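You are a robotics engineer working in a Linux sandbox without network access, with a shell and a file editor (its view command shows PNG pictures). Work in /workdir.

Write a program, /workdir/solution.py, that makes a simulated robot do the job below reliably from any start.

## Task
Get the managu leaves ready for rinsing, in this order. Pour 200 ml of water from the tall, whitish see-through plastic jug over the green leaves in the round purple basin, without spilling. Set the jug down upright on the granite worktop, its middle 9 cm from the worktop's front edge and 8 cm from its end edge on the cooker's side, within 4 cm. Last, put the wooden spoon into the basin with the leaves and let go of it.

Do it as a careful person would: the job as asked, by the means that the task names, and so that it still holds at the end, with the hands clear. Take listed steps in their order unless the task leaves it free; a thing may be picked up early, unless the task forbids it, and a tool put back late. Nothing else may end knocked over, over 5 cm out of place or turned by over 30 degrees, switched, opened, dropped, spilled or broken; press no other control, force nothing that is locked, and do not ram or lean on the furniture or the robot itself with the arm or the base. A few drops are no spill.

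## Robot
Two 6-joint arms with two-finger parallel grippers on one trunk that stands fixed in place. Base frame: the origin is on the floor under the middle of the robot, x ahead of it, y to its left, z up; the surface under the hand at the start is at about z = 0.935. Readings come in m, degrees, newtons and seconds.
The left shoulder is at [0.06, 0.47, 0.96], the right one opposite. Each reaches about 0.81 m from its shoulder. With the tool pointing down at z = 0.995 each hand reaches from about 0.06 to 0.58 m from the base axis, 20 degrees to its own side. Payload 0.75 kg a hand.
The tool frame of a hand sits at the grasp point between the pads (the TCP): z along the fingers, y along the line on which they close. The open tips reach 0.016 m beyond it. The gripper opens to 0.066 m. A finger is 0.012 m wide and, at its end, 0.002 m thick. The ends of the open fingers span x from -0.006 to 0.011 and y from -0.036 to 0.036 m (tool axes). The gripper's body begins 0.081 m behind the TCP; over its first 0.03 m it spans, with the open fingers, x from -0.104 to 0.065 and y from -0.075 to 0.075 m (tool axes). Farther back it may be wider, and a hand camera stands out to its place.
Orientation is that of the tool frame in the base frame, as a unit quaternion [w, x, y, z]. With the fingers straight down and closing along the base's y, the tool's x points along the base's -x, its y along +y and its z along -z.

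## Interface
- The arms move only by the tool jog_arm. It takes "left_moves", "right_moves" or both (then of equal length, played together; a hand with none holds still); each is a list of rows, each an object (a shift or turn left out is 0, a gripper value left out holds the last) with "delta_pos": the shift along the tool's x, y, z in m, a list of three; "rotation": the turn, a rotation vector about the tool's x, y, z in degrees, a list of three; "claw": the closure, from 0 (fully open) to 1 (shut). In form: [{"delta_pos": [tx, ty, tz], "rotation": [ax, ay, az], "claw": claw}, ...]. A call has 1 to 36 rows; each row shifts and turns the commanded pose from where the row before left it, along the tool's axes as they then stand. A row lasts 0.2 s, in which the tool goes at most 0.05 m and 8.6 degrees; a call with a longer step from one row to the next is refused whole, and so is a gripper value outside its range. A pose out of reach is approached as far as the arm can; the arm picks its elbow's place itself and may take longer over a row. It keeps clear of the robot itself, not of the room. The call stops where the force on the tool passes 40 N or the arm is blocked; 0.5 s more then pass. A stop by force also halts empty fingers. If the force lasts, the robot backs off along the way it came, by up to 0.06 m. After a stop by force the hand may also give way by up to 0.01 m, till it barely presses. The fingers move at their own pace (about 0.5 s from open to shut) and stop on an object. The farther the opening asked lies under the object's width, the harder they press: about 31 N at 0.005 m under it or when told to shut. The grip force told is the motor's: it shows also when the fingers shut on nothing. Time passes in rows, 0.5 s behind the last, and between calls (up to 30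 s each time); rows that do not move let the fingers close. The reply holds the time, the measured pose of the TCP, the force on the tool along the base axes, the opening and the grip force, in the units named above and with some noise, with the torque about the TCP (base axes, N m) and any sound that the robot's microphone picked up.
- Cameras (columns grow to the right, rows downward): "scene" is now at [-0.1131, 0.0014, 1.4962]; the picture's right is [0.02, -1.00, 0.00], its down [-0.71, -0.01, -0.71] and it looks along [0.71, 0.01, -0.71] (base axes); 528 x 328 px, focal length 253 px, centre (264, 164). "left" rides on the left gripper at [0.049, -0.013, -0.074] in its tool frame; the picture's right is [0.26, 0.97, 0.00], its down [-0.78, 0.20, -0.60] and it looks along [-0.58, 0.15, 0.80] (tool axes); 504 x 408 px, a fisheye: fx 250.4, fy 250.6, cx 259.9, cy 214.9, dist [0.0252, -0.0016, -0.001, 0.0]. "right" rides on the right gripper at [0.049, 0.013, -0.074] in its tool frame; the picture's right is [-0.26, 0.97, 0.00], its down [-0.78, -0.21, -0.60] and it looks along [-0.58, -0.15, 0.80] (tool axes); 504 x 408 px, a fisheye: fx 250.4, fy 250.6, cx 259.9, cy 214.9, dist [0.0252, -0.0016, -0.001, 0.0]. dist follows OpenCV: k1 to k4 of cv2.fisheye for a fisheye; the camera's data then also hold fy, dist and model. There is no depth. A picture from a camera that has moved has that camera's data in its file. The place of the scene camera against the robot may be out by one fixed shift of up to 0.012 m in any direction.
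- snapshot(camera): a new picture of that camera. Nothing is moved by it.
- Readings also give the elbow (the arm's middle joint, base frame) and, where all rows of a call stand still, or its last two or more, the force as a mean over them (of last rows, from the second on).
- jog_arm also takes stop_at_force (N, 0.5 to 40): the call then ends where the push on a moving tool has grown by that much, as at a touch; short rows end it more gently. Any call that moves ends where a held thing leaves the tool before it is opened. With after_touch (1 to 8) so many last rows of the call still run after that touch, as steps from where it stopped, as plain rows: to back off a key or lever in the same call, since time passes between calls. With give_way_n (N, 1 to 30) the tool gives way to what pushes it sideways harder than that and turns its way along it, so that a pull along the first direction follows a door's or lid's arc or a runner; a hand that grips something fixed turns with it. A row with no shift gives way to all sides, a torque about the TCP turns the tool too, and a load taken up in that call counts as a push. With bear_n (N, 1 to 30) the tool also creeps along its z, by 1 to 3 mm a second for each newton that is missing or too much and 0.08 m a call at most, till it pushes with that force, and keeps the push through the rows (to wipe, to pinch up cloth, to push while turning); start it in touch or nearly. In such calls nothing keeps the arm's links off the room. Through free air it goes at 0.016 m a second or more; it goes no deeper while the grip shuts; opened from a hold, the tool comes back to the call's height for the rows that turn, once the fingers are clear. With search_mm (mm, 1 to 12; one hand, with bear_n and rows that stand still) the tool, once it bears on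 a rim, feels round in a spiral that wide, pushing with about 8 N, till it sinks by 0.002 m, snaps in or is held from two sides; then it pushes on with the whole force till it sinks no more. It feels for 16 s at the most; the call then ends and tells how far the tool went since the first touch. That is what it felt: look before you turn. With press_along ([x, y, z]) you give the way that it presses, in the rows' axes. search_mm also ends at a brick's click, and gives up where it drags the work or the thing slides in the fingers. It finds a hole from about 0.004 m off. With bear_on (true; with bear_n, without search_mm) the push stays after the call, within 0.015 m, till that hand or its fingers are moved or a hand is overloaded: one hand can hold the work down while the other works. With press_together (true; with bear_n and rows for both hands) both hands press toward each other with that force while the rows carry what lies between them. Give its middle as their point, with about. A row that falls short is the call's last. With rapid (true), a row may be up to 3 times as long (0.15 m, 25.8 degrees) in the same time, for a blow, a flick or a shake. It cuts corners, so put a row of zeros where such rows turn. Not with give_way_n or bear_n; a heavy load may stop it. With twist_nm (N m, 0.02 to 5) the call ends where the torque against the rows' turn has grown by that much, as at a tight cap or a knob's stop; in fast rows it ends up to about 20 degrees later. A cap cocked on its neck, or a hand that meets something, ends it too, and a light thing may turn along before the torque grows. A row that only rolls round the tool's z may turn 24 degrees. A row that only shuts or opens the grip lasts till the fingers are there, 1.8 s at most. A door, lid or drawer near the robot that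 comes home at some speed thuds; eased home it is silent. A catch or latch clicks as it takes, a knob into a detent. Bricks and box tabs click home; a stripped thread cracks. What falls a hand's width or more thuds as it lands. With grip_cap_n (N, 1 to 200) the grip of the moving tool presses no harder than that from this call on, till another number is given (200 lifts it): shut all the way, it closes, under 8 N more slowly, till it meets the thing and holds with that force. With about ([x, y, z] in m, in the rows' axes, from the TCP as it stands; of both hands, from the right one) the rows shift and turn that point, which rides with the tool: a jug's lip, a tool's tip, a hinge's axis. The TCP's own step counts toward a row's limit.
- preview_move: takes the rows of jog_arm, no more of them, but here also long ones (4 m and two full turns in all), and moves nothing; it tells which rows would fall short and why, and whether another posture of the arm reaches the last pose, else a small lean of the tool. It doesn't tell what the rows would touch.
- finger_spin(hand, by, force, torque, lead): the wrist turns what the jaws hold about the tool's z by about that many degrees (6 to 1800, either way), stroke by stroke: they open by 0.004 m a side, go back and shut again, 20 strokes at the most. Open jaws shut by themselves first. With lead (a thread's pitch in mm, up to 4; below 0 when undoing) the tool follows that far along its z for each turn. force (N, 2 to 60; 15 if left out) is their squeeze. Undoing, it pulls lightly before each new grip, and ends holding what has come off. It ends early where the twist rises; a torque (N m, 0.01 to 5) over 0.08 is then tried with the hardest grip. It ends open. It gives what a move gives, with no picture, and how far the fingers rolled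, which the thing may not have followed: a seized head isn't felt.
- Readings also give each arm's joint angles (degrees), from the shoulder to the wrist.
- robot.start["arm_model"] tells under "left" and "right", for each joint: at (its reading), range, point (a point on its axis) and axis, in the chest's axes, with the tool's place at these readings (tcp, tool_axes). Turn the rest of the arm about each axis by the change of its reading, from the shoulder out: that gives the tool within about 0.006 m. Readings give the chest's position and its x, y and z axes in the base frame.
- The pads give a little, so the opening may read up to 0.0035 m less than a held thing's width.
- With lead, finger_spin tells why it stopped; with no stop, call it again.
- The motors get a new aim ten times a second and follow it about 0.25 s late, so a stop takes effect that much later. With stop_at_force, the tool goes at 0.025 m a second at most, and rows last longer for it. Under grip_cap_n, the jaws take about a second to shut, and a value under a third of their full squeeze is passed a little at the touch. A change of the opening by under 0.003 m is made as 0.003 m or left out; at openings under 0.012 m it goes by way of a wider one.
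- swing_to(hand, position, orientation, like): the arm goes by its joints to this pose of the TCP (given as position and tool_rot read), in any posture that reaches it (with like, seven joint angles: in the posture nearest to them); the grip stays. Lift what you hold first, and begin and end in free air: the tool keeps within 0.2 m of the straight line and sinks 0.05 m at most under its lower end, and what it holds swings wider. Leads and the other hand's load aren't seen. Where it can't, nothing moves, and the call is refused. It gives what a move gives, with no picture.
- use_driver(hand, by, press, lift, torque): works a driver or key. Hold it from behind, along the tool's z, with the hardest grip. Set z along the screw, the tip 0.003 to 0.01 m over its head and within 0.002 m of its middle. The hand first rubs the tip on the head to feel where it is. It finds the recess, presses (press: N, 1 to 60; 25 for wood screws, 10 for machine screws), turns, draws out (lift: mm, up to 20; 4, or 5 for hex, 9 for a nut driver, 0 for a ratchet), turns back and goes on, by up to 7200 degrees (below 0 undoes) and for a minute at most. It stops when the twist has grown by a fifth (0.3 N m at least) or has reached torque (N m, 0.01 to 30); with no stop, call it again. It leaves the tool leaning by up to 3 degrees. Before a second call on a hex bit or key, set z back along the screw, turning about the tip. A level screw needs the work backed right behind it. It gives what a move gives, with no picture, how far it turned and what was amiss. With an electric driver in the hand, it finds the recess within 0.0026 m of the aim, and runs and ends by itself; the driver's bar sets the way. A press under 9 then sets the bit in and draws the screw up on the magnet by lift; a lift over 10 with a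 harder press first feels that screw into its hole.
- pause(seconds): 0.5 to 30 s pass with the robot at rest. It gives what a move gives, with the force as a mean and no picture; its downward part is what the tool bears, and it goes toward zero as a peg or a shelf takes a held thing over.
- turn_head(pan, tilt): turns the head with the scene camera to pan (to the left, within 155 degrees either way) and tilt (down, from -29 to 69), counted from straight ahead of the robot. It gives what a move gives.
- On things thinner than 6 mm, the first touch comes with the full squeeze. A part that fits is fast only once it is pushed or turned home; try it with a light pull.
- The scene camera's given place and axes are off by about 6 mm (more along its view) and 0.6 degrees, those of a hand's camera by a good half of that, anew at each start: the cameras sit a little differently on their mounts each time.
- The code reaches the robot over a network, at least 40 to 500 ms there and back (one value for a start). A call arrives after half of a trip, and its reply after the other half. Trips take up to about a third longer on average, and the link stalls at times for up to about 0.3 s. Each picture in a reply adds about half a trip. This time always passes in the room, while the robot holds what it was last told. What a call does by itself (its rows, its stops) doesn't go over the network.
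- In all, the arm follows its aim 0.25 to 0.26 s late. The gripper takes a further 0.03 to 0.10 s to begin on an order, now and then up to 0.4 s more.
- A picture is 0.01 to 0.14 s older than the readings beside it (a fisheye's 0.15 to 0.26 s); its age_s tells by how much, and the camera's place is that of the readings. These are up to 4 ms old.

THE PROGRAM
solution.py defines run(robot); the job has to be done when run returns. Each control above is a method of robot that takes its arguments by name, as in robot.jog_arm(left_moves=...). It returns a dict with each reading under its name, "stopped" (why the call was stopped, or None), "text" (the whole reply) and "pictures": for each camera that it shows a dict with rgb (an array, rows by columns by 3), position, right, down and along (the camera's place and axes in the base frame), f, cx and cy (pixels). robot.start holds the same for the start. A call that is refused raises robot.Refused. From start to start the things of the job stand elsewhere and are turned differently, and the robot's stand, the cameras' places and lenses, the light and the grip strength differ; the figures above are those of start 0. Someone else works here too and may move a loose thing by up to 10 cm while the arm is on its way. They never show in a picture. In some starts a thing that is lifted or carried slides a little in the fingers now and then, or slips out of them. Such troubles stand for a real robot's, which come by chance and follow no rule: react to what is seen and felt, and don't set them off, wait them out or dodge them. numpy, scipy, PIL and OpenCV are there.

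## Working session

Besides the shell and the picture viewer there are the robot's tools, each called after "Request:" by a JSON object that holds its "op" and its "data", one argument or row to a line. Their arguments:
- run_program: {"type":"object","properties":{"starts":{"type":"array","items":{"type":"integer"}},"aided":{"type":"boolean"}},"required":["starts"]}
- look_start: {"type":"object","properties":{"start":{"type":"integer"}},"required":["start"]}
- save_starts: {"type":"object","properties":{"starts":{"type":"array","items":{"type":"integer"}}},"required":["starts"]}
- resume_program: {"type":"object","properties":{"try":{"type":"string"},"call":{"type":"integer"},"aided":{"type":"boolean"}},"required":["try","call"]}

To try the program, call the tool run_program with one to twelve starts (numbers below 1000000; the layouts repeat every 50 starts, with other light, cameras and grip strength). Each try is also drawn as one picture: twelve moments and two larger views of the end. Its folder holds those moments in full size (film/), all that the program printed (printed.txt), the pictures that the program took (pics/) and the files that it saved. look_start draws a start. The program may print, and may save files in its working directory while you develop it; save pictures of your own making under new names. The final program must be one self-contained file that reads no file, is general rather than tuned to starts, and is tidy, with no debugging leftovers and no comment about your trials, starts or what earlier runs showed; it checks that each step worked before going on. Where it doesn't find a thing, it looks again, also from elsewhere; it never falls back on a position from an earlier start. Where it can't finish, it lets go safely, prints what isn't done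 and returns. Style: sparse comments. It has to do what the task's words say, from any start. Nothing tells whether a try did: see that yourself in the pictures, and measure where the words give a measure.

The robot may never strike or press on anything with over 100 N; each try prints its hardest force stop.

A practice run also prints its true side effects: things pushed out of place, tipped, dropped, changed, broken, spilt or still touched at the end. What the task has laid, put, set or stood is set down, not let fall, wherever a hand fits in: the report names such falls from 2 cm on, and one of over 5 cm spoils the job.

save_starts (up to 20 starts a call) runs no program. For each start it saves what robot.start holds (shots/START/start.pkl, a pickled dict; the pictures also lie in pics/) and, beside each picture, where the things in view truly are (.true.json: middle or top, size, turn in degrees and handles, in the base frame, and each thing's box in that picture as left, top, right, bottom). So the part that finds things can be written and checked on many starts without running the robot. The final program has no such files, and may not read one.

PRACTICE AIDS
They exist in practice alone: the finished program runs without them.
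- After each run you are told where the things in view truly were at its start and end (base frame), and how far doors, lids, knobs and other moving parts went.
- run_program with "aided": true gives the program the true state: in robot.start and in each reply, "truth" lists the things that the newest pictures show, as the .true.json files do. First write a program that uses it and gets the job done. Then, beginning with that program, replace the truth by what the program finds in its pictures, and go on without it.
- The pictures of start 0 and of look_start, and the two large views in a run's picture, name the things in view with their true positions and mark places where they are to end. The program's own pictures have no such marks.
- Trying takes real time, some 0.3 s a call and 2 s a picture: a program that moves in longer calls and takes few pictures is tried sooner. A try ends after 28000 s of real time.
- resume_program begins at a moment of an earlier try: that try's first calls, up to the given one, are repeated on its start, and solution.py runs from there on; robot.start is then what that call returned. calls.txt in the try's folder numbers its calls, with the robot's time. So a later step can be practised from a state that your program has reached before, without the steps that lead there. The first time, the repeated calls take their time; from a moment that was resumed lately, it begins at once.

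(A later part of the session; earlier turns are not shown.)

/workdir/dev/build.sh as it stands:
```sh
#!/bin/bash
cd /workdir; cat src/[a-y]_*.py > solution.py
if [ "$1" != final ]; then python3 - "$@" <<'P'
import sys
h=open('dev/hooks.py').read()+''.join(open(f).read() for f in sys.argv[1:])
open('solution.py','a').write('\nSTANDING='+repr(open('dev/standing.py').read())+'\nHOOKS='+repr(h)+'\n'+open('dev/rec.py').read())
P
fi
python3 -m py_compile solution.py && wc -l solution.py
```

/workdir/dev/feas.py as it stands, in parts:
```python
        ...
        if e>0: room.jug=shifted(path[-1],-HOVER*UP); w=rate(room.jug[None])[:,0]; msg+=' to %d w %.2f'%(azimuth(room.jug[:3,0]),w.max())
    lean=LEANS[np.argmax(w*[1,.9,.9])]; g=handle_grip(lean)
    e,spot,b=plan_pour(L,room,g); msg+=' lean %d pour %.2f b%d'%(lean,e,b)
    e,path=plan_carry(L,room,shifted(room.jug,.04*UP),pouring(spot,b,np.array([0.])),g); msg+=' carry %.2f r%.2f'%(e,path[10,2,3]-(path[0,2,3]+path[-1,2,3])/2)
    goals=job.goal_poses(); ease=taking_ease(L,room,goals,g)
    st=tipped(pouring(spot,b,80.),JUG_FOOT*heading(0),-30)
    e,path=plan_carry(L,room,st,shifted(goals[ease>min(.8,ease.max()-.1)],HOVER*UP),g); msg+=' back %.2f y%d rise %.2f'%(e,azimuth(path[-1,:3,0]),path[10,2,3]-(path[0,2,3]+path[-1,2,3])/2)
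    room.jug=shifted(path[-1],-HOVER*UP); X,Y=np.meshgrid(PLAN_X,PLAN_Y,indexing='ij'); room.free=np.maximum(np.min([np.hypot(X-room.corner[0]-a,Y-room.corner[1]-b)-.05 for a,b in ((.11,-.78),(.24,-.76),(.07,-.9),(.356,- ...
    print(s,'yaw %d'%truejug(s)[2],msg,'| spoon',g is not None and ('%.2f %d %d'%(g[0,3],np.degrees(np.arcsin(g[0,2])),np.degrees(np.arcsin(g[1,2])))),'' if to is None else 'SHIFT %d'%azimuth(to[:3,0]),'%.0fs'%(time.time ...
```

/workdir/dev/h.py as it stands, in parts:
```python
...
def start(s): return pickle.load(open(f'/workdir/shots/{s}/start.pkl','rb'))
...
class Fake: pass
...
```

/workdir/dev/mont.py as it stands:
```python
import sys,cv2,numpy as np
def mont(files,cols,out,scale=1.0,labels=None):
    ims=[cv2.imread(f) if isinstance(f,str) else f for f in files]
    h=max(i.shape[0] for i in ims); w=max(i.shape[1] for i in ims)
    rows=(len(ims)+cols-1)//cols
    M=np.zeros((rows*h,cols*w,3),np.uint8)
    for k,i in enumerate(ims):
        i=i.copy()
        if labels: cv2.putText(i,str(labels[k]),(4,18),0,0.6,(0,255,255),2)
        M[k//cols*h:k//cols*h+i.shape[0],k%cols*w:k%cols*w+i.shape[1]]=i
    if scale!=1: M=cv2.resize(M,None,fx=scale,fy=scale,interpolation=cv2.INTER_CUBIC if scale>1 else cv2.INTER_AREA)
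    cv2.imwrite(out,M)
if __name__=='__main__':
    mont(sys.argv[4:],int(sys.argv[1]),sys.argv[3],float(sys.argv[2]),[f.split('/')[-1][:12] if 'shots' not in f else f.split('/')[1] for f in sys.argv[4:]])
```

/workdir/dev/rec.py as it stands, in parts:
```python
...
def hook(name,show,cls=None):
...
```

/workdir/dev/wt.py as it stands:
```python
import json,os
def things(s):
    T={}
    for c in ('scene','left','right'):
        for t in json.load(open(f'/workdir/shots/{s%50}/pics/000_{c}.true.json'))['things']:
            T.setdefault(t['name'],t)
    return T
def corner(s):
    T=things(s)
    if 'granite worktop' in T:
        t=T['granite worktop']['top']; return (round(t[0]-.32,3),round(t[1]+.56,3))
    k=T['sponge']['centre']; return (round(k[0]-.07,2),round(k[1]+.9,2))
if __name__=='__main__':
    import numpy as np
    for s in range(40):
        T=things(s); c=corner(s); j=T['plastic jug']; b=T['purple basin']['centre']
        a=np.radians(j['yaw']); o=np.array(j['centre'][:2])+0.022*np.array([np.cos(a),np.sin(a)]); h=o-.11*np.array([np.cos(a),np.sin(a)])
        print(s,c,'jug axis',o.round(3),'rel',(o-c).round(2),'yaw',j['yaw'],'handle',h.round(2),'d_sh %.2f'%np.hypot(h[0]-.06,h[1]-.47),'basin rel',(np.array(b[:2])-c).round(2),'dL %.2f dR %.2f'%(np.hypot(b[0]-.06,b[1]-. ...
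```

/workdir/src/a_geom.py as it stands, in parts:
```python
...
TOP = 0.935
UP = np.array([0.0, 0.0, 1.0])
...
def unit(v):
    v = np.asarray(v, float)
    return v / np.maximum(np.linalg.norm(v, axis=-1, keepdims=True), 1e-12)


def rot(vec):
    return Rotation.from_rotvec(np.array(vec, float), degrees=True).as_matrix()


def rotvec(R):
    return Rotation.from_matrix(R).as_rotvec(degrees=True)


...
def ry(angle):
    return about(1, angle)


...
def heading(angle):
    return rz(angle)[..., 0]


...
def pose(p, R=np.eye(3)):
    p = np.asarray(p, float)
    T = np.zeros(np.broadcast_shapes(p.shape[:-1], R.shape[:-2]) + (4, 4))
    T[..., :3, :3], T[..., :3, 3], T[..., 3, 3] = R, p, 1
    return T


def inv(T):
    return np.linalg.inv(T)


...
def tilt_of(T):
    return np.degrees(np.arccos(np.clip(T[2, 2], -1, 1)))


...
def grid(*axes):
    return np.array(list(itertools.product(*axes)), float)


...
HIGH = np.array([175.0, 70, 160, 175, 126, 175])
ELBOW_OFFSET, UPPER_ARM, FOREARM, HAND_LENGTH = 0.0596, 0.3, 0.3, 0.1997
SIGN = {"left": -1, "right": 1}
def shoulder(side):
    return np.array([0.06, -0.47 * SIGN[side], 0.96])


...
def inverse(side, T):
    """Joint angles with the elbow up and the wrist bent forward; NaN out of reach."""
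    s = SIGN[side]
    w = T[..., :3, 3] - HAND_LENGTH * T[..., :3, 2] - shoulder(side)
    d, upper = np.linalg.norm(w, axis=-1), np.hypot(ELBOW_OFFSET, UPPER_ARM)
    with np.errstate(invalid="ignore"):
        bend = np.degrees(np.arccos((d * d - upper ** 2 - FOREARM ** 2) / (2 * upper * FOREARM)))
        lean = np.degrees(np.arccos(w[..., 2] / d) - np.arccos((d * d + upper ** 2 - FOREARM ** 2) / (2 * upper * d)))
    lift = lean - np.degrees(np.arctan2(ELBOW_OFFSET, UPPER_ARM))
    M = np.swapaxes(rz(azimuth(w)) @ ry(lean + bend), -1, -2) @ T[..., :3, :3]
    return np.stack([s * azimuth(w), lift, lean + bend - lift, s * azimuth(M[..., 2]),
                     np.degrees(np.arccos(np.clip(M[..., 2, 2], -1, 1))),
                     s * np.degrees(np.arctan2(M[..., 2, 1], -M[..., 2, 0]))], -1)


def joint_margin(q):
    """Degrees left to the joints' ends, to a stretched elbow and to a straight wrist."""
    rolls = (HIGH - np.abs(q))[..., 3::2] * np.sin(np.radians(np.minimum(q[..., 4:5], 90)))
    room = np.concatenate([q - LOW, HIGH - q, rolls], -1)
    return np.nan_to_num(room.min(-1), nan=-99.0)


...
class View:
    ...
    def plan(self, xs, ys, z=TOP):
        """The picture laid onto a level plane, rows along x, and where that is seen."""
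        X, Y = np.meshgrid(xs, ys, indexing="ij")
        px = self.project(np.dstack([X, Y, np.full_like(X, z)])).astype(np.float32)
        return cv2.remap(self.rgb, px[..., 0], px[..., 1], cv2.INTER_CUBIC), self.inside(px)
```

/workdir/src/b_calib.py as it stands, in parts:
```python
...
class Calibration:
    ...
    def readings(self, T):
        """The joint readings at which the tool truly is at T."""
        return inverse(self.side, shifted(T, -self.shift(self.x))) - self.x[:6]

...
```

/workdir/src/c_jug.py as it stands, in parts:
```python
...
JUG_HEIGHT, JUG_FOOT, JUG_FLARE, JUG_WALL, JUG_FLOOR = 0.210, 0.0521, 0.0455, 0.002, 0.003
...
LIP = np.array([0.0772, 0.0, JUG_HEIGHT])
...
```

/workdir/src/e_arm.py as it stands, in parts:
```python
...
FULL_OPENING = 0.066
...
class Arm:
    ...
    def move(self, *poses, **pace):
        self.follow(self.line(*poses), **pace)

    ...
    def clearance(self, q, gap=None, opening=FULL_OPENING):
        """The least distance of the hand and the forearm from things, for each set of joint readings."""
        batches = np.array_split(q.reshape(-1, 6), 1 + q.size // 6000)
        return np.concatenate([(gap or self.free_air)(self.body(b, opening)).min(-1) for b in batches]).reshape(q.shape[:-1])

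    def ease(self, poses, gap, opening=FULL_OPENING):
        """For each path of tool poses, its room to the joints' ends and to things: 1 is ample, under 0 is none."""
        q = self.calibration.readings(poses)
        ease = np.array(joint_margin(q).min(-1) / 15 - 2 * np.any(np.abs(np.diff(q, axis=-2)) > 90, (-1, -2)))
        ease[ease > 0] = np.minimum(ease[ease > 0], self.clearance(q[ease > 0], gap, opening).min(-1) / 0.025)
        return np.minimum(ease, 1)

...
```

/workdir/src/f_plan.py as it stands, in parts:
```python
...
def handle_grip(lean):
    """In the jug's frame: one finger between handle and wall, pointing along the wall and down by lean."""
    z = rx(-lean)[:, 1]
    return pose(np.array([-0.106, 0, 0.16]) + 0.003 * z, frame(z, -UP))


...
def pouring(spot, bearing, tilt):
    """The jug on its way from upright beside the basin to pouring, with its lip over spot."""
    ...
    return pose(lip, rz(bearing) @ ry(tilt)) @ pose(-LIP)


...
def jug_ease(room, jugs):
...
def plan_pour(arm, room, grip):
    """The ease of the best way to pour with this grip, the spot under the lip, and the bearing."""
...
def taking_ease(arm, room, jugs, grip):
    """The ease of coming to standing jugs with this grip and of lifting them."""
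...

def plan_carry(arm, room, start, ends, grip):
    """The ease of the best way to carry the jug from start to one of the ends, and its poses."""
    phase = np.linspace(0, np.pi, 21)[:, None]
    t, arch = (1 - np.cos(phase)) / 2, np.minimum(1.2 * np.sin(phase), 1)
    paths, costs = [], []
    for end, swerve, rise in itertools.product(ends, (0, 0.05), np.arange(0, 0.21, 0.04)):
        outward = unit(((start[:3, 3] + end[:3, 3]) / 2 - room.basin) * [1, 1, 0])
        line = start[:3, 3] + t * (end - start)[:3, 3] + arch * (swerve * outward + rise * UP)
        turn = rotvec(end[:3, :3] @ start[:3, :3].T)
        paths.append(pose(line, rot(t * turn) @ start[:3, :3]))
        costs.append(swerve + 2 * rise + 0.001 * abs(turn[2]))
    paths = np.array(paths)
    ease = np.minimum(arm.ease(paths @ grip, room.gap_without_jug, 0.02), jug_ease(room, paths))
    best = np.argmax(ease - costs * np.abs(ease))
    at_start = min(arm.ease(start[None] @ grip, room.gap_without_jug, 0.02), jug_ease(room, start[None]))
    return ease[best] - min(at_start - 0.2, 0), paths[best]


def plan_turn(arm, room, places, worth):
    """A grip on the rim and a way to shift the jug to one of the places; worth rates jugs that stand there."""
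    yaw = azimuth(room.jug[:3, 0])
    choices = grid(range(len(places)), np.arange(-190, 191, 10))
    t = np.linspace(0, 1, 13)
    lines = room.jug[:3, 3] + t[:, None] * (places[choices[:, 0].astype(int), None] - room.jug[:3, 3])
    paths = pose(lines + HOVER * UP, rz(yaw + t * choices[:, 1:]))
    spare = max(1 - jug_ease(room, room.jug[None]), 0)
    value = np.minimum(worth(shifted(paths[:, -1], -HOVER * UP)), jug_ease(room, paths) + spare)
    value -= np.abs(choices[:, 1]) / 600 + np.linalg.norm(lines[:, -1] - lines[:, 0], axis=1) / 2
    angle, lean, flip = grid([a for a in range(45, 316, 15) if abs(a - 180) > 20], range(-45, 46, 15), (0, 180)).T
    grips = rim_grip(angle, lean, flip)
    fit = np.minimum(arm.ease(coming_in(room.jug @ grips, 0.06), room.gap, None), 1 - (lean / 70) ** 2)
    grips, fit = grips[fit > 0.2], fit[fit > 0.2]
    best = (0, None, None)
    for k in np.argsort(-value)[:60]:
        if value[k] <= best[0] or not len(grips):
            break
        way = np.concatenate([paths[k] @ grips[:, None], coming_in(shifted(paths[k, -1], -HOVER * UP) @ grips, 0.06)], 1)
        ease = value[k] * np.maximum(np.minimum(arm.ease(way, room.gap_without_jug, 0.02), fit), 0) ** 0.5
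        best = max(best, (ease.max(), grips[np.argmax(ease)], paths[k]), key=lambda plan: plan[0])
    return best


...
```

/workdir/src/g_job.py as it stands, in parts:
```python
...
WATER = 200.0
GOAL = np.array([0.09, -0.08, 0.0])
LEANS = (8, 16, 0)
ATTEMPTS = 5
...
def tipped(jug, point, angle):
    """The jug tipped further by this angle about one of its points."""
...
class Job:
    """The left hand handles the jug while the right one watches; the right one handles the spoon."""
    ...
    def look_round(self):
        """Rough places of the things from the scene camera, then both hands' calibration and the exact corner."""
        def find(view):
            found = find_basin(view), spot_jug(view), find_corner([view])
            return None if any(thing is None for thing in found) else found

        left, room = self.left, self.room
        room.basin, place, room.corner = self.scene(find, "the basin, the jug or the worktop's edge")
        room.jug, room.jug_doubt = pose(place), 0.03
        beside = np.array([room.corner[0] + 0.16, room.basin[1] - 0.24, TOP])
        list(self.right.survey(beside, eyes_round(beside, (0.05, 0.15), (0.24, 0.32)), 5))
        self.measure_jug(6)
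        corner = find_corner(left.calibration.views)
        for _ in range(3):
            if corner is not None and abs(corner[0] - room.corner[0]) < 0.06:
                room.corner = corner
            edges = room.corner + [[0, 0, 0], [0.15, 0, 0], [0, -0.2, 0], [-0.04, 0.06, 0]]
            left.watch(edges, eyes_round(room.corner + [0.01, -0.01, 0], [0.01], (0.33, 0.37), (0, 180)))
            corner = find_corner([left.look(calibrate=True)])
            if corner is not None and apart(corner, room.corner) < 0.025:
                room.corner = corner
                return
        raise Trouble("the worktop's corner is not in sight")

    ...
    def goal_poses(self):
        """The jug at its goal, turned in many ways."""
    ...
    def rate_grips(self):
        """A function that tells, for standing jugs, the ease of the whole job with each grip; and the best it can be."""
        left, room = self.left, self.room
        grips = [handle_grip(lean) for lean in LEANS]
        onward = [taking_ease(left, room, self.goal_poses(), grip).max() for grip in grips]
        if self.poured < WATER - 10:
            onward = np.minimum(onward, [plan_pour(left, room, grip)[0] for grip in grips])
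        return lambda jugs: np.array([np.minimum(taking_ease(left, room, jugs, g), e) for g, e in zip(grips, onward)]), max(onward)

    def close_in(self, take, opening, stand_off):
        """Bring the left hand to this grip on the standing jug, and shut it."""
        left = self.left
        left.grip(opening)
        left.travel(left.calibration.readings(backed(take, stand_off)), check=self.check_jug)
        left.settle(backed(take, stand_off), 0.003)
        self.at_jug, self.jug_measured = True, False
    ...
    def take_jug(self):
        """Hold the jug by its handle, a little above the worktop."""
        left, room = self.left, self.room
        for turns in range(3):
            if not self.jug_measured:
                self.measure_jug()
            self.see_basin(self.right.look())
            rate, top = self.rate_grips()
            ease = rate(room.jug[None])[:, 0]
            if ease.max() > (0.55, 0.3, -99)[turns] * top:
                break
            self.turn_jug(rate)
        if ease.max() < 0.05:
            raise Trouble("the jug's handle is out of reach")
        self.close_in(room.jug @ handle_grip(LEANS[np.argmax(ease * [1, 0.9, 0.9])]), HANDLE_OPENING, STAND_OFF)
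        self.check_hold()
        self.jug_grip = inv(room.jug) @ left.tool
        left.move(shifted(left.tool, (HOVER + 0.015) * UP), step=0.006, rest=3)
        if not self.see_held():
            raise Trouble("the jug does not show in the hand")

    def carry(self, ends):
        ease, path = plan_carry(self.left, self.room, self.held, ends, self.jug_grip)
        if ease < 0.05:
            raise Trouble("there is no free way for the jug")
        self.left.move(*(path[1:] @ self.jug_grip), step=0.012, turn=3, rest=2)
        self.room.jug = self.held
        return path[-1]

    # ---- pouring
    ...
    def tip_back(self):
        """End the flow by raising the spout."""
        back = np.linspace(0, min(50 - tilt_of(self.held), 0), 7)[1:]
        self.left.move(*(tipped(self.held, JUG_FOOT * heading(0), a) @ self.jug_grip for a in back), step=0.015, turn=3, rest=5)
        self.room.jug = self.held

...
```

```bash
cd /workdir; cat > dev/sub.py <<'E'
def sub(f,a,b,n=1):
    f='/workdir/src/'+f if not f.startswith(('dev','/')) else f
    s=open(f).read(); assert s.count(a)==n,(f,a,s.count(a)); open(f,'w').write(s.replace(a,b))
def cut(f,a,b,new):
    """replace from the start of a up to (not including) b"""
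    f='/workdir/src/'+f if not f.startswith(('dev','/')) else f
    s=open(f).read(); assert s.count(a)==1,(f,a,s.count(a)); i=s.index(a); j=s.index(b,i+len(a)) if b else len(s); open(f,'w').write(s[:i]+new+s[j:])
E
python3 - <<'E'
exec(open('dev/sub.py').read())
sub('e_arm.py','def ease(self, poses, gap, opening=FULL_OPENING):','def ease(self, poses, gap, opening=FULL_OPENING, ample=15):')
sub('e_arm.py','joint_margin(q).min(-1) / 15 -','joint_margin(q).min(-1) / ample -')
cut('f_plan.py','def plan_carry','def plan_turn','''def plan_carry(arm, room, start, ends, grip):
    """The ease of the best way to carry the jug from start to one of the ends, and its poses.

    Where the wrist would pass through straight, the hand rises or dips its fingers on the way."""
    t = (1 - np.cos(np.linspace(0, np.pi, 25)[:, None])) / 2
    swerve, rise, dip, delay = grid((0, 0.05), (0, 0.03, 0.06, 0.1), (0, 6, 12, 18), (0.6, 1, 2, 3)).T[..., None, None]
    arch = np.minimum(1.3 * np.sin(np.pi * t ** delay), 1)
    best, held = (-np.inf, None, None), start @ grip
    at_start = min(arm.ease(held[None], room.gap_without_jug, 0.02, 8), jug_ease(room, start[None]))
    for end in ends:
        outward = unit(((start[:3, 3] + end[:3, 3]) / 2 - room.basin) * [1, 1, 0])
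        turn = rotvec(end[:3, :3] @ start[:3, :3].T)
        hands = pose(start[:3, 3] + t * (end - start)[:3, 3] + arch * (swerve * outward + rise * UP), rot(t * turn) @ start[:3, :3]) @ grip
        hands[..., :3, :3] = hands[..., :3, :3] @ ry((arch * dip)[..., 0])
        ease = np.minimum(arm.ease(hands, room.gap_without_jug, 0.02, 8), jug_ease(room, hands @ inv(grip)))
        worth = ease - np.abs(ease) * (swerve + 2 * rise + 0.015 * dip + 0.001 * abs(turn[2])).ravel()
        best = max(best, (worth.max(), ease[np.argmax(worth)], hands[np.argmax(worth)]), key=lambda plan: plan[0])
    return best[1] - min(at_start - 0.2, 0), best[2] @ inv(grip)


''')
s=open('dev/feas.py').read()
s=s.replace("msg+=' carry %.2f r%.2f'%(e,path[10,2,3]-(path[0,2,3]+path[-1,2,3])/2)","msg+=' carry %.2f h%.2f t%d q5 %d'%(e,path[:,2,3].max()-TOP,max(map(tilt_of,path)),L.calibration.readings(path@g)[:,4].min())").replace("path[10,2,3]","path[12,2,3]")
open('dev/feas.py','w').write(s)
sub('dev/hooks.py',[l for l in open('dev/hooks.py') if 'plan_carry' in l][0],"hook('plan_carry',lambda r,*a:f'{r[0]:.2f} top {r[1][:,2,3].max()-TOP:.2f} roll {np.degrees(np.abs(r[1][:,2,1]).max()):.0f}' if r[0]<.7 or np.abs(r[1][:,2,1]).max()>.07 else None)\n")
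E
timeout 560 python3 dev/feas.py 1 1 0,1,3,8,9,13,14,16,18,19,20,21,22,24,26,27,32,34,35,37,39
```

```text
0 yaw -86 w 0.79/0.95 lean 8 pour 0.95 b-84 carry 1.00 h0.04 t0 q5 20 back 1.00 y-70 rise 0.00 | spoon 0.00 -30 0  5s
1 yaw -176 w 1.00/1.00 lean 0 pour 1.00 b-100 carry 1.00 h0.14 t18 q5 17 back 1.00 y-80 rise 0.00 | spoon -0.10 0 0  9s
3 yaw 157 w 0.91/1.00 lean 0 pour 1.00 b-100 carry 1.00 h0.14 t18 q5 17 back 1.00 y-80 rise 0.00 | spoon 0.04 0 14  7s
8 yaw 81 w -6.60/0.95 TURN 0.67 to -179 w 0.95 lean 8 pour 0.95 b-84 carry 0.99 h0.06 t11 q5 15 back 1.00 y-80 rise -0.00 | spoon 0.02 0 14 SHIFT -29 3s
9 yaw -124 w 1.00/1.00 lean 8 pour 1.00 b-100 carry 0.65 h0.14 t12 q5 13 back 1.00 y-80 rise 0.00 | spoon 0.02 -10 0  6s
13 yaw 176 w -6.60/0.97 TURN 0.92 to 176 w 0.97 lean 0 pour 0.97 b-92 carry 0.97 h0.10 t18 q5 15 back 1.00 y-59 rise -0.00 | spoon -0.14 40 0  5s
14 yaw -136 w 0.85/0.85 lean 0 pour 0.85 b-108 carry 1.00 h0.10 t18 q5 16 back 1.00 y-100 rise 0.00 | spoon 0.02 0 0  7s
16 yaw -120 w 0.97/0.97 lean 8 pour 0.97 b-92 carry 1.00 h0.10 t12 q5 16 back 1.00 y-70 rise 0.00 | spoon -0.03 9 -14  5s
18 yaw -172 w 0.97/0.97 lean 8 pour 0.97 b-92 carry 0.97 h0.09 t11 q5 15 back 1.00 y-70 rise 0.00 | spoon -0.01 -39 0  3s
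19 yaw 180 w 0.97/0.97 lean 0 pour 0.97 b-92 carry 0.98 h0.14 t18 q5 15 back 1.00 y-80 rise 0.00 | spoon -0.13 29 0  3s
20 yaw 168 w -6.60/0.95 TURN 0.91 to 178 w 0.95 lean 0 pour 0.95 b-92 carry 0.04 h0.14 t18 q5 8 back 1.00 y-90 rise 0.00 | spoon 0.02 -30 0  2s
21 yaw -169 w 1.00/1.00 lean 8 pour 1.00 b-100 carry 0.82 h0.14 t18 q5 14 back 1.00 y-80 rise 0.00 | spoon -0.01 29 0  5s
22 yaw -108 w 0.95/0.95 lean 8 pour 0.95 b-84 carry 0.99 h0.07 t18 q5 15 back 1.00 y-59 rise 0.00 | spoon 0.02 0 0 SHIFT -14 3s
24 yaw 90 w -1.32/0.97 TURN 0.86 to 150 w 0.97 lean 8 pour 0.97 b-92 carry 1.00 h0.09 t11 q5 17 back 1.00 y-80 rise 0.00 | spoon 0.02 -10 0  5s
26 yaw -170 w 0.97/0.97 lean 8 pour 0.97 b-92 carry 1.00 h0.14 t18 q5 16 back 1.00 y-70 rise 0.00 | spoon 0.02 -19 0  3s
27 yaw -175 w 0.73/0.73 lean 0 pour 0.73 b-108 carry 0.88 h0.14 t18 q5 15 back 1.00 y-100 rise 0.00 | spoon -0.01 20 0  6s
32 yaw 180 w 0.95/0.95 lean 8 pour 0.95 b-84 carry 1.00 h0.07 t18 q5 18 back 1.00 y-80 rise -0.00 | spoon -0.13 29 0  3s
34 yaw -172 w 1.00/1.00 lean 8 pour 1.00 b-100 carry 0.88 h0.09 t12 q5 15 back 1.00 y-90 rise 0.00 | spoon 0.04 -10 0  4s
35 yaw -171 w 0.95/0.95 lean 8 pour 0.95 b-84 carry 0.99 h0.13 t12 q5 15 back 1.00 y-59 rise 0.00 | spoon -0.08 -10 0 SHIFT -14 3s
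37 yaw 97 w -6.60/0.97 TURN 0.74 to 177 w 0.97 lean 0 pour 0.97 b-92 carry 0.96 h0.10 t18 q5 15 back 1.00 y-80 rise 0.00 | spoon 0.00 40 0  4s
39 yaw -109 w 0.33/0.95 TURN 0.91 to -119 w 0.95 lean 8 pour 0.95 b-84 carry 0.85 h0.14 t12 q5 14 back 1.00 y-80 rise -0.00 | spoon 0.02 0 0 SHIFT -14 3s
```

```bash
cd /workdir; python3 - <<'E'
exec(open('dev/sub.py').read())
sub('f_plan.py','grid((0, 0.05), (0, 0.03, 0.06, 0.1), (0, 6, 12, 18), (0.6, 1, 2, 3))','grid((0, 0.05), (0, 0.03, 0.06, 0.1, 0.15), range(0, 25, 6), (0.6, 1, 2, 3, 5))')
sub('f_plan.py','''    for end in ends:
        outward''','''    for end in sorted(ends, key=lambda end: -np.trace(end[:3, :3] @ start[:3, :3].T)):
        if best[0] > 0.85:
            break
        outward''')
sub('g_job.py','''        onward = [taking_ease(left, room, self.goal_poses(), grip).max() for grip in grips]
        if self.poured < WATER - 10:
            onward = np.minimum(onward, [plan_pour(left, room, grip)[0] for grip in grips])
        return lambda jugs: np.array([np.minimum(taking_ease(left, room, jugs, g), e) for g, e in zip(grips, onward)]), max(onward)
''','''        onward = [taking_ease(left, room, self.goal_poses(), grip).max() for grip in grips]
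        if self.poured < WATER - 10:
            onward = np.minimum(onward, [plan_pour(left, room, grip)[0] for grip in grips])

        def rate(jugs):
            ease = np.array([np.minimum(taking_ease(left, room, jugs, grip), limit) for grip, limit in zip(grips, onward)])
            wrist_turns_over = np.array([left.calibration.readings(jugs @ grip)[:, 3] > 0 for grip in grips])
            return ease * np.where(wrist_turns_over, np.array([[0.65], [0.85], [1]]), np.array([[0.9], [1], [0.9]]))

        return rate, max(onward)
''')
sub('g_job.py','LEANS = (8, 16, 0)','LEANS = (0, 8, 16)')
sub('g_job.py','np.argmax(ease * [1, 0.9, 0.9])','np.argmax(ease)')
sub('g_job.py','(0.55, 0.3, -99)','(0.5, 0.25, -99)')
sub('dev/feas.py','w*[1,.9,.9]','w'); sub('dev/feas.py','.55*top','.5*top')
sub('dev/feas.py','if jit:','if jit:')
E
sed -i 's/g,to=plan_spoon(R,room)/g,to=plan_spoon(R,room) if len(sys.argv)<5 else (None,None)/' dev/feas.py
(timeout 560 python3 dev/feas.py 1 1 0,1,3,8,9,13,14,16,18,19,20,21,22,24,26,27,32,34,35,37,39 x > /tmp/a.txt &  timeout 560 python3 dev/feas.py 2 1 20,20,20,20,20,37,37,37,19,19,32,32,8,8,39,39,30,30,30,12,12,17,17 x > /tmp/b.txt; wait); cut -d'|' -f1 /tmp/a.txt /tmp/b.txt
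```

```text
0 yaw -86 w 0.79/0.95 lean 8 pour 0.95 b-84 carry 1.00 h0.04 t0 q5 20 back 1.00 y-70 rise 0.00 
1 yaw -176 w 0.72/1.00 lean 8 pour 0.85 b-100 carry 1.00 h0.09 t11 q5 16 back 1.00 y-90 rise 0.00 
3 yaw 157 w 0.59/1.00 lean 0 pour 1.00 b-100 carry 1.00 h0.07 t24 q5 16 back 1.00 y-80 rise 0.00 
8 yaw 81 w -5.94/0.95 TURN 0.60 to 171 w 0.89 lean 16 pour 0.89 b-116 carry 1.00 h0.04 t0 q5 27 back 1.00 y-119 rise 0.00 
9 yaw -124 w 0.85/1.00 lean 8 pour 1.00 b-100 carry 0.68 h0.19 t6 q5 13 back 1.00 y-80 rise 0.00 
13 yaw 176 w -5.94/0.97 TURN 0.91 to 176 w 0.97 lean 16 pour 0.97 b-92 carry 1.00 h0.06 t6 q5 16 back 1.00 y-90 rise 0.00 
14 yaw -136 w 0.60/0.85 lean 8 pour 0.70 b-108 carry 1.00 h0.10 t12 q5 16 back 1.00 y-110 rise 0.00 
16 yaw -120 w 0.85/0.97 lean 16 pour 0.85 b-92 carry 1.00 h0.04 t12 q5 17 back 1.00 y-90 rise 0.00 
18 yaw -172 w 0.95/0.97 lean 16 pour 0.95 b-84 carry 1.00 h0.09 t0 q5 17 back 1.00 y-80 rise 0.00 
19 yaw 180 w 0.63/0.97 lean 0 pour 0.97 b-92 carry 1.00 h0.07 t24 q5 17 back 1.00 y-80 rise 0.00 
20 yaw 168 w -4.29/0.95 TURN 0.61 to -82 w 0.85 lean 0 pour 0.95 b-92 carry 1.00 h0.04 t0 q5 28 back 1.00 y-90 rise 0.00 
21 yaw -169 w 0.85/1.00 lean 8 pour 1.00 b-100 carry 0.92 h0.07 t18 q5 15 back 1.00 y-80 rise 0.00 
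22 yaw -108 w 0.91/0.95 lean 16 pour 0.92 b-76 carry 1.00 h0.07 t6 q5 17 back 1.00 y-80 rise 0.00 
24 yaw 90 w -0.86/0.97 TURN 0.86 to 150 w 0.97 lean 16 pour 0.97 b-92 carry 1.00 h0.04 t11 q5 17 back 1.00 y-90 rise 0.00 
26 yaw -170 w 0.95/0.97 lean 16 pour 0.95 b-84 carry 1.00 h0.06 t6 q5 17 back 1.00 y-80 rise 0.00 
27 yaw -175 w 0.47/0.73 lean 0 pour 0.73 b-108 carry 0.94 h0.10 t24 q5 15 back 1.00 y-100 rise 0.00 
32 yaw 180 w 0.82/0.95 lean 16 pour 0.82 b-84 carry 0.99 h0.13 t0 q5 15 back 1.00 y-80 rise 0.00 
34 yaw -172 w 0.85/1.00 lean 8 pour 1.00 b-100 carry 1.00 h0.04 t18 q5 15 back 1.00 y-90 rise 0.00 
35 yaw -171 w 0.92/0.95 lean 16 pour 0.92 b-76 carry 0.99 h0.09 t0 q5 15 back 1.00 y-80 rise 0.00 
37 yaw 97 w -5.94/0.97 TURN 0.73 to 167 w 0.97 lean 16 pour 0.97 b-92 carry 1.00 h0.06 t6 q5 16 back 1.00 y-90 rise 0.00 
39 yaw -109 w 0.22/0.95 TURN 0.88 to -79 w 0.95 lean 8 pour 0.95 b-84 carry 1.00 h0.04 t0 q5 30 back 1.00 y-80 rise -0.00 
20 yaw 168 w -5.94/0.95 TURN 0.63 to -172 w 0.68 lean 8 pour 0.80 b-84 carry 1.00 h0.04 t24 q5 17 back 1.00 y-80 rise -0.00 
20 yaw 168 w -5.94/0.85 TURN 0.69 to -172 w 0.80 lean 16 pour 0.80 b-124 carry 1.00 h0.04 t0 q5 26 back 0.20 y-119 rise 0.00 
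20 yaw 168 w -5.94/0.80 TURN 0.59 to -162 w 0.71 lean 16 pour 0.71 b-116 carry 1.00 h0.04 t0 q5 25 back 0.73 y-119 rise 0.00 
20 yaw 168 w -5.94/0.85 TURN 0.69 to -172 w 0.80 lean 16 pour 0.80 b-124 carry 1.00 h0.04 t0 q5 27 back 0.20 y-119 rise 0.00 
20 yaw 168 w -5.94/0.97 TURN 0.69 to -172 w 0.80 lean 16 pour 0.80 b-124 carry 1.00 h0.04 t0 q5 29 back 0.20 y-119 rise 0.00 
37 yaw 97 w -5.94/0.97 TURN 0.73 to 167 w 0.97 lean 16 pour 0.97 b-92 carry 1.00 h0.04 t11 q5 16 back 1.00 y-90 rise 0.00 
37 yaw 97 w -5.94/0.97 TURN 0.72 to -173 w 0.97 lean 16 pour 0.97 b-92 carry 1.00 h0.06 t6 q5 17 back 1.00 y-90 rise 0.00 
37 yaw 97 w -5.94/0.97 TURN 0.77 to 157 w 0.97 lean 16 pour 0.97 b-92 carry 1.00 h0.09 t6 q5 17 back 1.00 y-90 rise 0.00 
19 yaw 180 w -0.11/0.97 TURN 0.82 to -170 w 0.92 lean 16 pour 0.92 b-124 carry 1.00 h0.04 t0 q5 33 back 0.20 y-119 rise 0.00 
19 yaw 180 w 0.83/0.97 lean 8 pour 0.97 b-92 carry 1.00 h0.07 t18 q5 16 back 1.00 y-90 rise 0.00 
32 yaw 180 w 0.83/0.97 lean 8 pour 0.97 b-92 carry 1.00 h0.07 t18 q5 17 back 1.00 y-90 rise 0.00 
32 yaw 180 w 0.80/0.97 lean 8 pour 0.95 b-84 carry 1.00 h0.05 t24 q5 18 back 1.00 y-80 rise -0.00 
8 yaw 81 w -5.94/0.95 TURN 0.60 to -49 w 0.95 lean 8 pour 0.95 b-84 carry 1.00 h0.04 t0 q5 36 back 1.00 y-80 rise -0.00 
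8 yaw 81 w -5.94/0.95 TURN 0.60 to 171 w 0.89 lean 16 pour 0.89 b-116 carry 1.00 h0.04 t0 q5 27 back 1.00 y-119 rise 0.00 
39 yaw -109 w 0.28/0.95 TURN 0.74 to -89 w 0.85 lean 8 pour 0.85 b-92 carry 1.00 h0.04 t0 q5 24 back 1.00 y-90 rise 0.00 
39 yaw -109 w 0.26/0.97 TURN 0.76 to -89 w 0.88 lean 0 pour 0.97 b-92 carry 1.00 h0.04 t0 q5 34 back 1.00 y-80 rise 0.00 
30 yaw -81 w 0.13/0.14 lean 0 pour 0.14 b-108 carry 0.45 h0.04 t0 q5 25 back 1.00 y-80 rise 0.00 
30 yaw -81 w 0.68/0.76 lean 0 pour 0.76 b-100 carry 1.00 h0.04 t0 q5 35 back 1.00 y-70 rise 0.00 
30 yaw -81 w 0.68/0.76 lean 0 pour 0.76 b-100 carry 1.00 h0.04 t0 q5 29 back 1.00 y-70 rise 0.00 
12 yaw -89 w 0.75/0.95 lean 16 pour 0.95 b-84 carry 1.00 h0.04 t0 q5 24 back 1.00 y-80 rise 0.00 
12 yaw -89 w 0.39/0.95 TURN 0.89 to -109 w 0.92 lean 16 pour 0.92 b-76 carry 1.00 h0.10 t0 q5 16 back 1.00 y-70 rise 0.00 
17 yaw -83 w 0.88/1.00 lean 8 pour 0.88 b-100 carry 1.00 h0.04 t0 q5 27 back 1.00 y-90 rise 0.00 
17 yaw -83 w 0.87/1.00 lean 0 pour 1.00 b-100 carry 1.00 h0.04 t0 q5 42 back 1.00 y-80 rise 0.00 
```

```bash
cd /workdir; cat > dev/t.py <<'E'
exec(open('/workdir/dev/h.py').read())
for s,b in ((20,-124),(19,-124),(30,-108)):
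    r=Fake(); r.start=start(s); job=Job(r); room=job.room; T=things(s); L=job.left
    room.corner=np.array([*corner(s),TOP]); room.basin=np.array([*T['purple basin']['centre'][:2],TOP]); print(room.basin,room.corner)
    g=handle_grip(16 if s!=30 else 0); spot=room.basin-.035*heading(b)
    for J in list(pouring(spot,b,np.array([0,30,50,65,80.,88])))+[tipped(pouring(spot,b,80.),JUG_FOOT*heading(0),-a) for a in (10,20,30)]:
        q=L.calibration.readings(J@g); print(s,'%.0f'%tilt_of(J),q.round(),joint_margin(q).round(),L.clearance(q,room.gap_without_jug,.02).round(3),jug_ease(room,J[None]).round(2))
E
python3 dev/t.py
```

```text
[ 0.552 -0.02   0.935] [0.44  0.33  0.935]
20 0 [ 11.  40.  46.  48.  31. -51.] 23.0 0.076 1.66
20 30 [ 18.  36.  36.  14.  32. -45.] 14.0 0.104 1.76
20 50 [ 28.  33.  36. -12.  31. -40.] 14.0 0.121 1.64
20 65 [ 37.  33.  36. -33.  33. -35.] 14.0 0.139 1.77
20 80 [ 42.  39.  22. -40.  39. -47.] -0.0 0.115 2.43
20 88 [45. nan nan nan nan nan] -99.0 nan 2.77
20 70 [38. nan nan nan nan nan] -99.0 nan 2.45
20 60 [33. nan nan nan nan nan] -99.0 nan 2.63
20 50 [28. nan nan nan nan nan] -99.0 nan 2.64
[0.492 0.001 0.935] [0.34  0.33  0.935]
19 0 [ 10.  24.  73.  67.  26. -72.] 18.0 0.076 1.47
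19 30 [ 18.  18.  66.  22.  21. -54.] 13.0 0.112 1.42
19 50 [ 29.  15.  65. -21.  21. -30.] 13.0 0.112 1.28
19 65 [ 39.  16.  64. -50.  26. -17.] 18.0 0.125 1.3
19 80 [ 45.  18.  58. -59.  32. -24.] 24.0 0.152 1.92
19 88 [ 48.  19.  55. -65.  34. -28.] 26.0 0.162 2.7
19 70 [ 40.  19.  51. -41.  33. -32.] 25.0 0.162 2.32
19 60 [ 35.  21.  43. -25.  37. -39.] 21.0 0.159 2.43
19 50 [ 29.  24.  34. -11.  43. -42.] 12.0 0.169 2.92
[ 0.509 -0.1    0.935] [0.34  0.33  0.935]
30 0 [  26.   15.   98. -159.   24.  161.] 6.0 0.057 0.99
30 30 [  32.   12.   84. -113.   16.   84.] 8.0 0.093 1.03
30 50 [ 42.  17.  70. -82.  24.  31.] 16.0 0.113 1.03
30 65 [ 49.  25.  54. -72.  33.   4.] 25.0 0.131 1.16
30 80 [ 53.  36.  30. -60.  42. -28.] 8.0 0.128 1.95
30 88 [56. nan nan nan nan nan] -99.0 nan 2.75
30 70 [ 50.  31.  34. -56.  40. -21.] 12.0 0.145 1.89
30 60 [ 46.  26.  39. -52.  36. -14.] 17.0 0.162 1.79
30 50 [ 42.  22.  45. -49.  32.  -6.] 23.0 0.162 1.66
```

```bash
cd /workdir; python3 - <<'E'
exec(open('dev/sub.py').read())
cut('a_geom.py','    """Joint angles with the elbow up','    lift = lean','''    """Joint angles with the elbow up and the wrist bent forward; NaN if well out of reach."""
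    s = SIGN[side]
    w = T[..., :3, 3] - HAND_LENGTH * T[..., :3, 2] - shoulder(side)
    far, upper = np.linalg.norm(w, axis=-1), np.hypot(ELBOW_OFFSET, UPPER_ARM)
    d = np.where((far > 0.05) & (far < STRETCH + 0.03), np.minimum(far, STRETCH), np.nan)
    bend = np.degrees(np.arccos((d * d - upper ** 2 - FOREARM ** 2) / (2 * upper * FOREARM)))
    lean = np.degrees(np.arccos(w[..., 2] / far) - np.arccos((d * d + upper ** 2 - FOREARM ** 2) / (2 * upper * d)))
''')
sub('a_geom.py','ELBOW_OFFSET, UPPER_ARM, FOREARM, HAND_LENGTH = 0.0596, 0.3, 0.3, 0.1997','ELBOW_OFFSET, UPPER_ARM, FOREARM, HAND_LENGTH, STRETCH = 0.0596, 0.3, 0.3, 0.1997, 0.604')
cut('g_job.py','        back = np.linspace(0, min(50','        self.room.jug = self.held\n\n    def see_water','''        left, room = self.left, self.room
        angles = np.linspace(0, min(50 - tilt_of(self.held), 0), 7)[1:]
        ways = [np.array([tipped(self.held, pivot, a) for a in angles]) for pivot in np.linspace(0.8 * LIP, JUG_FOOT * heading(0), 4)]
        way = max(ways, key=lambda jugs: min(left.ease(jugs @ self.jug_grip, room.gap_without_jug, 0.02), jug_ease(room, jugs) / 2))
        left.move(*(way @ self.jug_grip), step=0.015, turn=3, rest=5)
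''')
sub('dev/feas.py','st=tipped(pouring(spot,b,80.),JUG_FOOT*heading(0),-30)','st=tipped(pouring(spot,b,80.),.55*LIP,-30)')
E
timeout 560 python3 dev/feas.py 2 1 20,20,19,30,30 x; dev/build.sh
```

```text
20 yaw 168 w -0.08/0.95 TURN 0.63 to -172 w 0.68 lean 8 pour 0.80 b-84 carry 1.00 h0.04 t24 q5 17 back 1.00 y-80 rise -0.00 | spoon False  1s
20 yaw 168 w -4.29/0.85 TURN 0.69 to -172 w 0.80 lean 16 pour 0.80 b-124 carry 1.00 h0.04 t0 q5 26 back 1.00 y-119 rise 0.00 | spoon False  1s
19 yaw 180 w -0.08/0.97 TURN 0.82 to -170 w 0.92 lean 16 pour 0.92 b-124 carry 1.00 h0.04 t0 q5 35 back 0.96 y-119 rise 0.00 | spoon False  1s
30 yaw -81 w 0.59/0.65 lean 0 pour 0.65 b-100 carry 1.00 h0.04 t0 q5 31 back 1.00 y-80 rise 0.00 | spoon False  1s
30 yaw -81 w 0.68/0.76 lean 0 pour 0.76 b-100 carry 1.00 h0.04 t0 q5 34 back 1.00 y-80 rise 0.00 | spoon False  1s
1728 solution.py
```

Request:
{"op": "run_program", "data": {
  "starts": [1,2,9],
  "aided": true
}}

```text
start 1: the program ran to its end; ended at 320 s after 178 calls; force stops 0; side effects: none; picture: runs/016_start1/film.png
truly, at the start (base frame, m): plastic jug middle [0.439, 0.196, 1.041], turned -176.0 degrees; purple basin middle [0.425, -0.081, 0.993], turned 102.0 degrees; wooden spoon middle [0.45, -0.3, 0.943], turned 180.0 degrees; enamel mug middle [0.4, -0.45, 0.975], turned -140.0 degrees; sponge middle [0.36, -0.57, 0.951]; enamel mug middle [0.53, -0.43, 0.975], turned -60.0 degrees; cereal bowl middle [0.41, -0.71, 0.969], turned -180.0 degrees; kettle switch middle [0.583, -0.697, 0.973], turned to 0.0 degrees (shut 0.0, open 14.0); kettle lid middle [0.681, -0.645, 1.15], turned to -0.0 degrees (shut 0.0, open 82.0); small burner cap middle [0.451, 0.738, 0.83], turned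 180.0 degrees; front right ring knob middle [0.317, 0.69, 0.767], turned to 0.0 degrees (shut 0.0, open 160.0)
truly, at the end (base frame, m): plastic jug middle [0.383, 0.266, 1.041], turned -80.0 degrees; purple basin middle [0.425, -0.081, 0.993], turned 102.0 degrees; wooden spoon middle [0.442, -0.032, 1.027], turned -109.0 degrees; enamel mug middle [0.4, -0.452, 0.975], turned -140.0 degrees; sponge middle [0.36, -0.57, 0.951]; enamel mug middle [0.53, -0.43, 0.975], turned -60.0 degrees; cereal bowl middle [0.41, -0.71, 0.969], turned -180.0 degrees; kettle switch middle [0.583, -0.697, 0.973], turned to 0.0 degrees (shut 0.0, open 14.0); kettle lid middle [0.681, -0.645, 1.15], turned to -0.0 degrees (shut 0.0, open 82.0); small burner cap middle [0.451, 0.738, 0.83], turned 180.0 degrees; front right ring knob middle [0.317, 0.69, 0.767], turned to 0.0 degrees (shut 0.0, open 160.0)
truly, parts that move: kettle switch turns from 0 (shut) to 14 (open) degrees: 0 at the start, 0 to 0 on the way, 0 at the end; kettle lid turns from 0 (shut) to 82 (open) degrees: -0 at the start, -0 to -0 on the way, -0 at the end; front right ring knob turns from 0 (shut) to 160 (open) degrees: 0 at the start, 0 to 0 on the way, 0 at the end; top counter drawer slides from 0 (shut) to 400 (open) mm: 0 at the start, 0 to 0 on the way, 0 at the end
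[24 45] find_jug (0.4191 0.1965 0.9396 y-176.1 t0.1) need0 true(0.422 0.195 0.935 y-176 t0) water 384
[27 50] look_round corner [0.292 0.34 ] L [ 2.  1. -0.] R [-0.  1.  4. -4.]
[57 84] plan_carry 1.00 top 0.06 roll 18
[71 111] read_water low share 0.61 V 378
[71 111] read_water low share 0.61 V 386
[71 111] read_water low share 0.61 V 378
[71 111] read_water low share 0.61 V 382
[71 111] read_water low share 0.61 V 381
[71 111] read_water low share 0.60 V 385
[71 111] read_water low share 0.56 V 322
[73 114] read_water low share 0.64 V 385
[73 114] read_water low share 0.64 V 396
[73 114] read_water low share 0.65 V 388
[73 114] read_water low share 0.64 V 389
[73 114] read_water low share 0.64 V 389
[73 114] read_water low share 0.64 V 395
[73 114] read_water low share 0.64 V 390
[75 118] read_water low share 0.61 V 375
[75 118] read_water low share 0.60 V 369
[75 118] read_water low share 0.61 V 387
[75 118] read_water low share 0.61 V 380
[75 118] read_water low share 0.61 V 380
[75 118] read_water low share 0.61 V 386
[75 118] read_water low share 0.61 V 386
Setback: the water in the jug cannot be seen.
[78 125] tip_back full None poured 0 
[121 196] tip_back full 382 poured 199 61.1:411 64.0:385 66.9:384 69.2:377 68.4:383 70.1:389 71.5:389 72.9:342 74.0:292 76.5:242 77.2:195 77.9:184
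[142 234] find_jug (0.3844 0.2495 0.9390 y-81.1 t0.1) need0 true(0.386 0.250 0.935 y-80 t0) water None
[157 272] plan_spoon [ 0.    -0.259 -0.966  0.035] None
[178 320] wood_in_basin 32.6 cm2
Done: about 199 ml poured, the jug at its place, the spoon in the basin.
[178 320] end cpu 48.823

start 2: the program ran to its end; ended at 754 s after 300 calls; force stops 0; side effects: wooden spoon on the floor; wooden spoon was dropped, not set down; wooden spoon was let fall 94 cm into its place; picture: runs/016_start2/film.png
truly, at the start (base frame, m): plastic jug middle [0.389, 0.277, 1.041], turned -11.0 degrees; purple basin middle [0.424, -0.047, 0.993], turned -82.0 degrees; wooden spoon middle [0.45, -0.25, 0.943], turned 180.0 degrees; sponge middle [0.36, -0.52, 0.951]; enamel mug middle [0.4, -0.4, 0.975], turned -140.0 degrees; cereal bowl middle [0.41, -0.66, 0.969], turned -180.0 degrees; enamel mug middle [0.53, -0.38, 0.975], turned -60.0 degrees; kettle switch middle [0.583, -0.647, 0.973], turned to 0.0 degrees (shut 0.0, open 14.0); kettle lid middle [0.681, -0.595, 1.15], turned to -0.0 degrees (shut 0.0, open 82.0); kettle middle [0.68, -0.623, 1.049], turned -90.0 degrees
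truly, at the end (base frame, m): plastic jug middle [0.387, 0.311, 1.041], turned -130.0 degrees; purple basin middle [0.432, -0.034, 0.993], turned -84.0 degrees; granite worktop top [0.61, -0.18, 0.935], turned -180.0 degrees; enamel mug middle [0.4, -0.4, 0.975], turned -140.0 degrees; enamel mug middle [0.53, -0.38, 0.975], turned -60.0 degrees; sponge middle [0.36, -0.52, 0.951]; small plastic cup middle [0.646, -0.11, 0.986], turned 180.0 degrees; kettle lid middle [0.681, -0.595, 1.15], turned to -0.0 degrees (shut 0.0, open 82.0); cutlery caddy middle [0.71, -0.118, 1.007], turned -180.0 degrees
truly, parts that move: kettle switch turns from 0 (shut) to 14 (open) degrees: 0 at the start, 0 to 0 on the way, 0 at the end; kettle lid turns from 0 (shut) to 82 (open) degrees: -0 at the start, -0 to -0 on the way, -0 at the end; top counter drawer slides from 0 (shut) to 400 (open) mm: 0 at the start, 0 to 0 on the way, 0 at the end
[24 56] find_jug (0.4101 0.2717 0.9362 y-9.5 t0.1) need0 true(0.405 0.274 0.935 y-11 t0) water 372
[28 70] look_round corner [0.296 0.386] L [-4. -0.  1.] R [-1.  2. -0.  2.]
[30 70] plan_turn 0.91 (0.4101 0.2717 0.9600 y-49.5 t0.0)
[64 137] find_jug (0.4145 0.2743 0.9360 y-55.2 t0.3) need0 true(0.410 0.278 0.935 y-56 t0) water 369
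[130 271] tip_back full 376 poured 196 62.4:378 65.5:374 67.4:374 68.8:376 71.0:377 71.7:356 73.3:312 74.9:268 76.7:214 78.1:180
[131 271] plan_carry 1.00 top 0.17 roll 4
[152 322] find_jug (0.3779 0.2946 0.9369 y-129.4 t0.1) need0 true(0.376 0.298 0.935 y-130 t0) water 182
[167 364] plan_spoon [-0.174  0.    -0.985 -0.122] None
[181 403] STOPPED stopped in row 4 (right hand): the held thing left the tool; the commanded pose is now the measured one
Setback: the right hand was stopped: stopped in row 4 (right hand): the held thing left the tool; the commanded pose is now the measured one.
[197 445] plan_spoon [-0.174  0.    -0.985 -0.122] None
[212 487] STOPPED stopped in row 15 (right hand): the held thing left the tool; the commanded pose is now the measured one
Setback: the right hand was stopped: stopped in row 15 (right hand): the held thing left the tool; the commanded pose is now the measured one.
[228 530] plan_spoon [ 0.766  0.    -0.643 -0.137] None
[240 571] STOPPED stopped in row 4 (right hand): the held thing left the tool; the commanded pose is now the measured one
[240 571] NOTE heard thud
Setback: the right hand was stopped: stopped in row 4 (right hand): the held thing left the tool; the commanded pose is now the measured one.
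[245 581] wood_in_basin 0.0 cm2
[268 648] plan_spoon [ 0.5    0.    -0.866  0.007] None
Setback: the fingers missed the spoon.
[283 690] wood_in_basin 0.0 cm2
Setback: the spoon is not in sight.
Not done: put the spoon into the basin. About 196 ml were poured.
[300 753] end cpu 150.072

start 9: the program ran to its end; ended at 307 s after 157 calls; force stops 0; side effects: none; picture: runs/016_start9/film.png
truly, at the start (base frame, m): plastic jug middle [0.482, 0.253, 1.041], turned -124.0 degrees; purple basin middle [0.423, -0.049, 0.993], turned -99.0 degrees; wooden spoon middle [0.45, -0.3, 0.943], turned 180.0 degrees; enamel mug middle [0.4, -0.45, 0.975], turned -140.0 degrees; sponge middle [0.36, -0.57, 0.951]; enamel mug middle [0.53, -0.43, 0.975], turned -60.0 degrees; cereal bowl middle [0.41, -0.71, 0.969], turned -180.0 degrees; kettle switch middle [0.583, -0.697, 0.973], turned to 0.0 degrees (shut 0.0, open 14.0); kettle lid middle [0.681, -0.645, 1.15], turned to -0.0 degrees (shut 0.0, open 82.0); small burner cap middle [0.451, 0.738, 0.83], turned 180.0 degrees; front right ring knob middle [0.317, 0.69, 0.767], turned to 0.0 degrees (shut 0.0, open 160.0); kettle middle [0.68, -0.673, 1.049], turned -90.0 degrees
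truly, at the end (base frame, m): plastic jug middle [0.39, 0.261, 1.041], turned -117.0 degrees; purple basin middle [0.423, -0.049, 0.993], turned -99.0 degrees; wooden spoon middle [0.458, -0.015, 1.026], turned -131.0 degrees; enamel mug middle [0.4, -0.45, 0.975], turned -140.0 degrees; sponge middle [0.36, -0.57, 0.951]; enamel mug middle [0.53, -0.43, 0.975], turned -60.0 degrees; cereal bowl middle [0.41, -0.71, 0.969], turned -180.0 degrees; kettle switch middle [0.583, -0.697, 0.973], turned to 0.0 degrees (shut 0.0, open 14.0); kettle lid middle [0.681, -0.645, 1.15], turned to -0.0 degrees (shut 0.0, open 82.0); small burner cap middle [0.451, 0.738, 0.83], turned 180.0 degrees; front right ring knob middle [0.317, 0.69, 0.767], turned to 0.0 degrees (shut 0.0, open 160.0); kettle middle [0.68, -0.673, 1.049], turned -90.0 degrees
truly, parts that move: kettle switch turns from 0 (shut) to 14 (open) degrees: 0 at the start, 0 to 0 on the way, 0 at the end; kettle lid turns from 0 (shut) to 82 (open) degrees: -0 at the start, -0 to -0 on the way, -0 at the end; front right ring knob turns from 0 (shut) to 160 (open) degrees: 0 at the start, 0 to 0 on the way, 0 at the end; top counter drawer slides from 0 (shut) to 400 (open) mm: 0 at the start, 0 to 0 on the way, 0 at the end
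[24 46] find_jug (0.4762 0.2379 0.9385 y-123.4 t0.2) need0 true(0.473 0.239 0.935 y-124 t0) water None
[28 58] look_round corner [0.3   0.336] L [-4. -1. -3.] R [-0. -1.  1. -1.]
[54 89] plan_carry 0.97 top 0.04 roll 24
[99 176] tip_back full 305 poured 203 63.5:312 67.5:300 69.7:306 70.7:303 72.8:304 74.5:283 75.9:236 78.0:191 80.0:133 80.9:112 81.1:102
[121 217] find_jug (0.3867 0.2432 0.9384 y-116.3 t0.3) need0 true(0.382 0.246 0.935 y-117 t0) water 113
[137 260] plan_spoon [ 0.     0.    -1.     0.035] None
[157 307] wood_in_basin 54.8 cm2
Done: about 203 ml poured, the jug at its place, the spoon in the basin.
[157 307] end cpu 41.919
```

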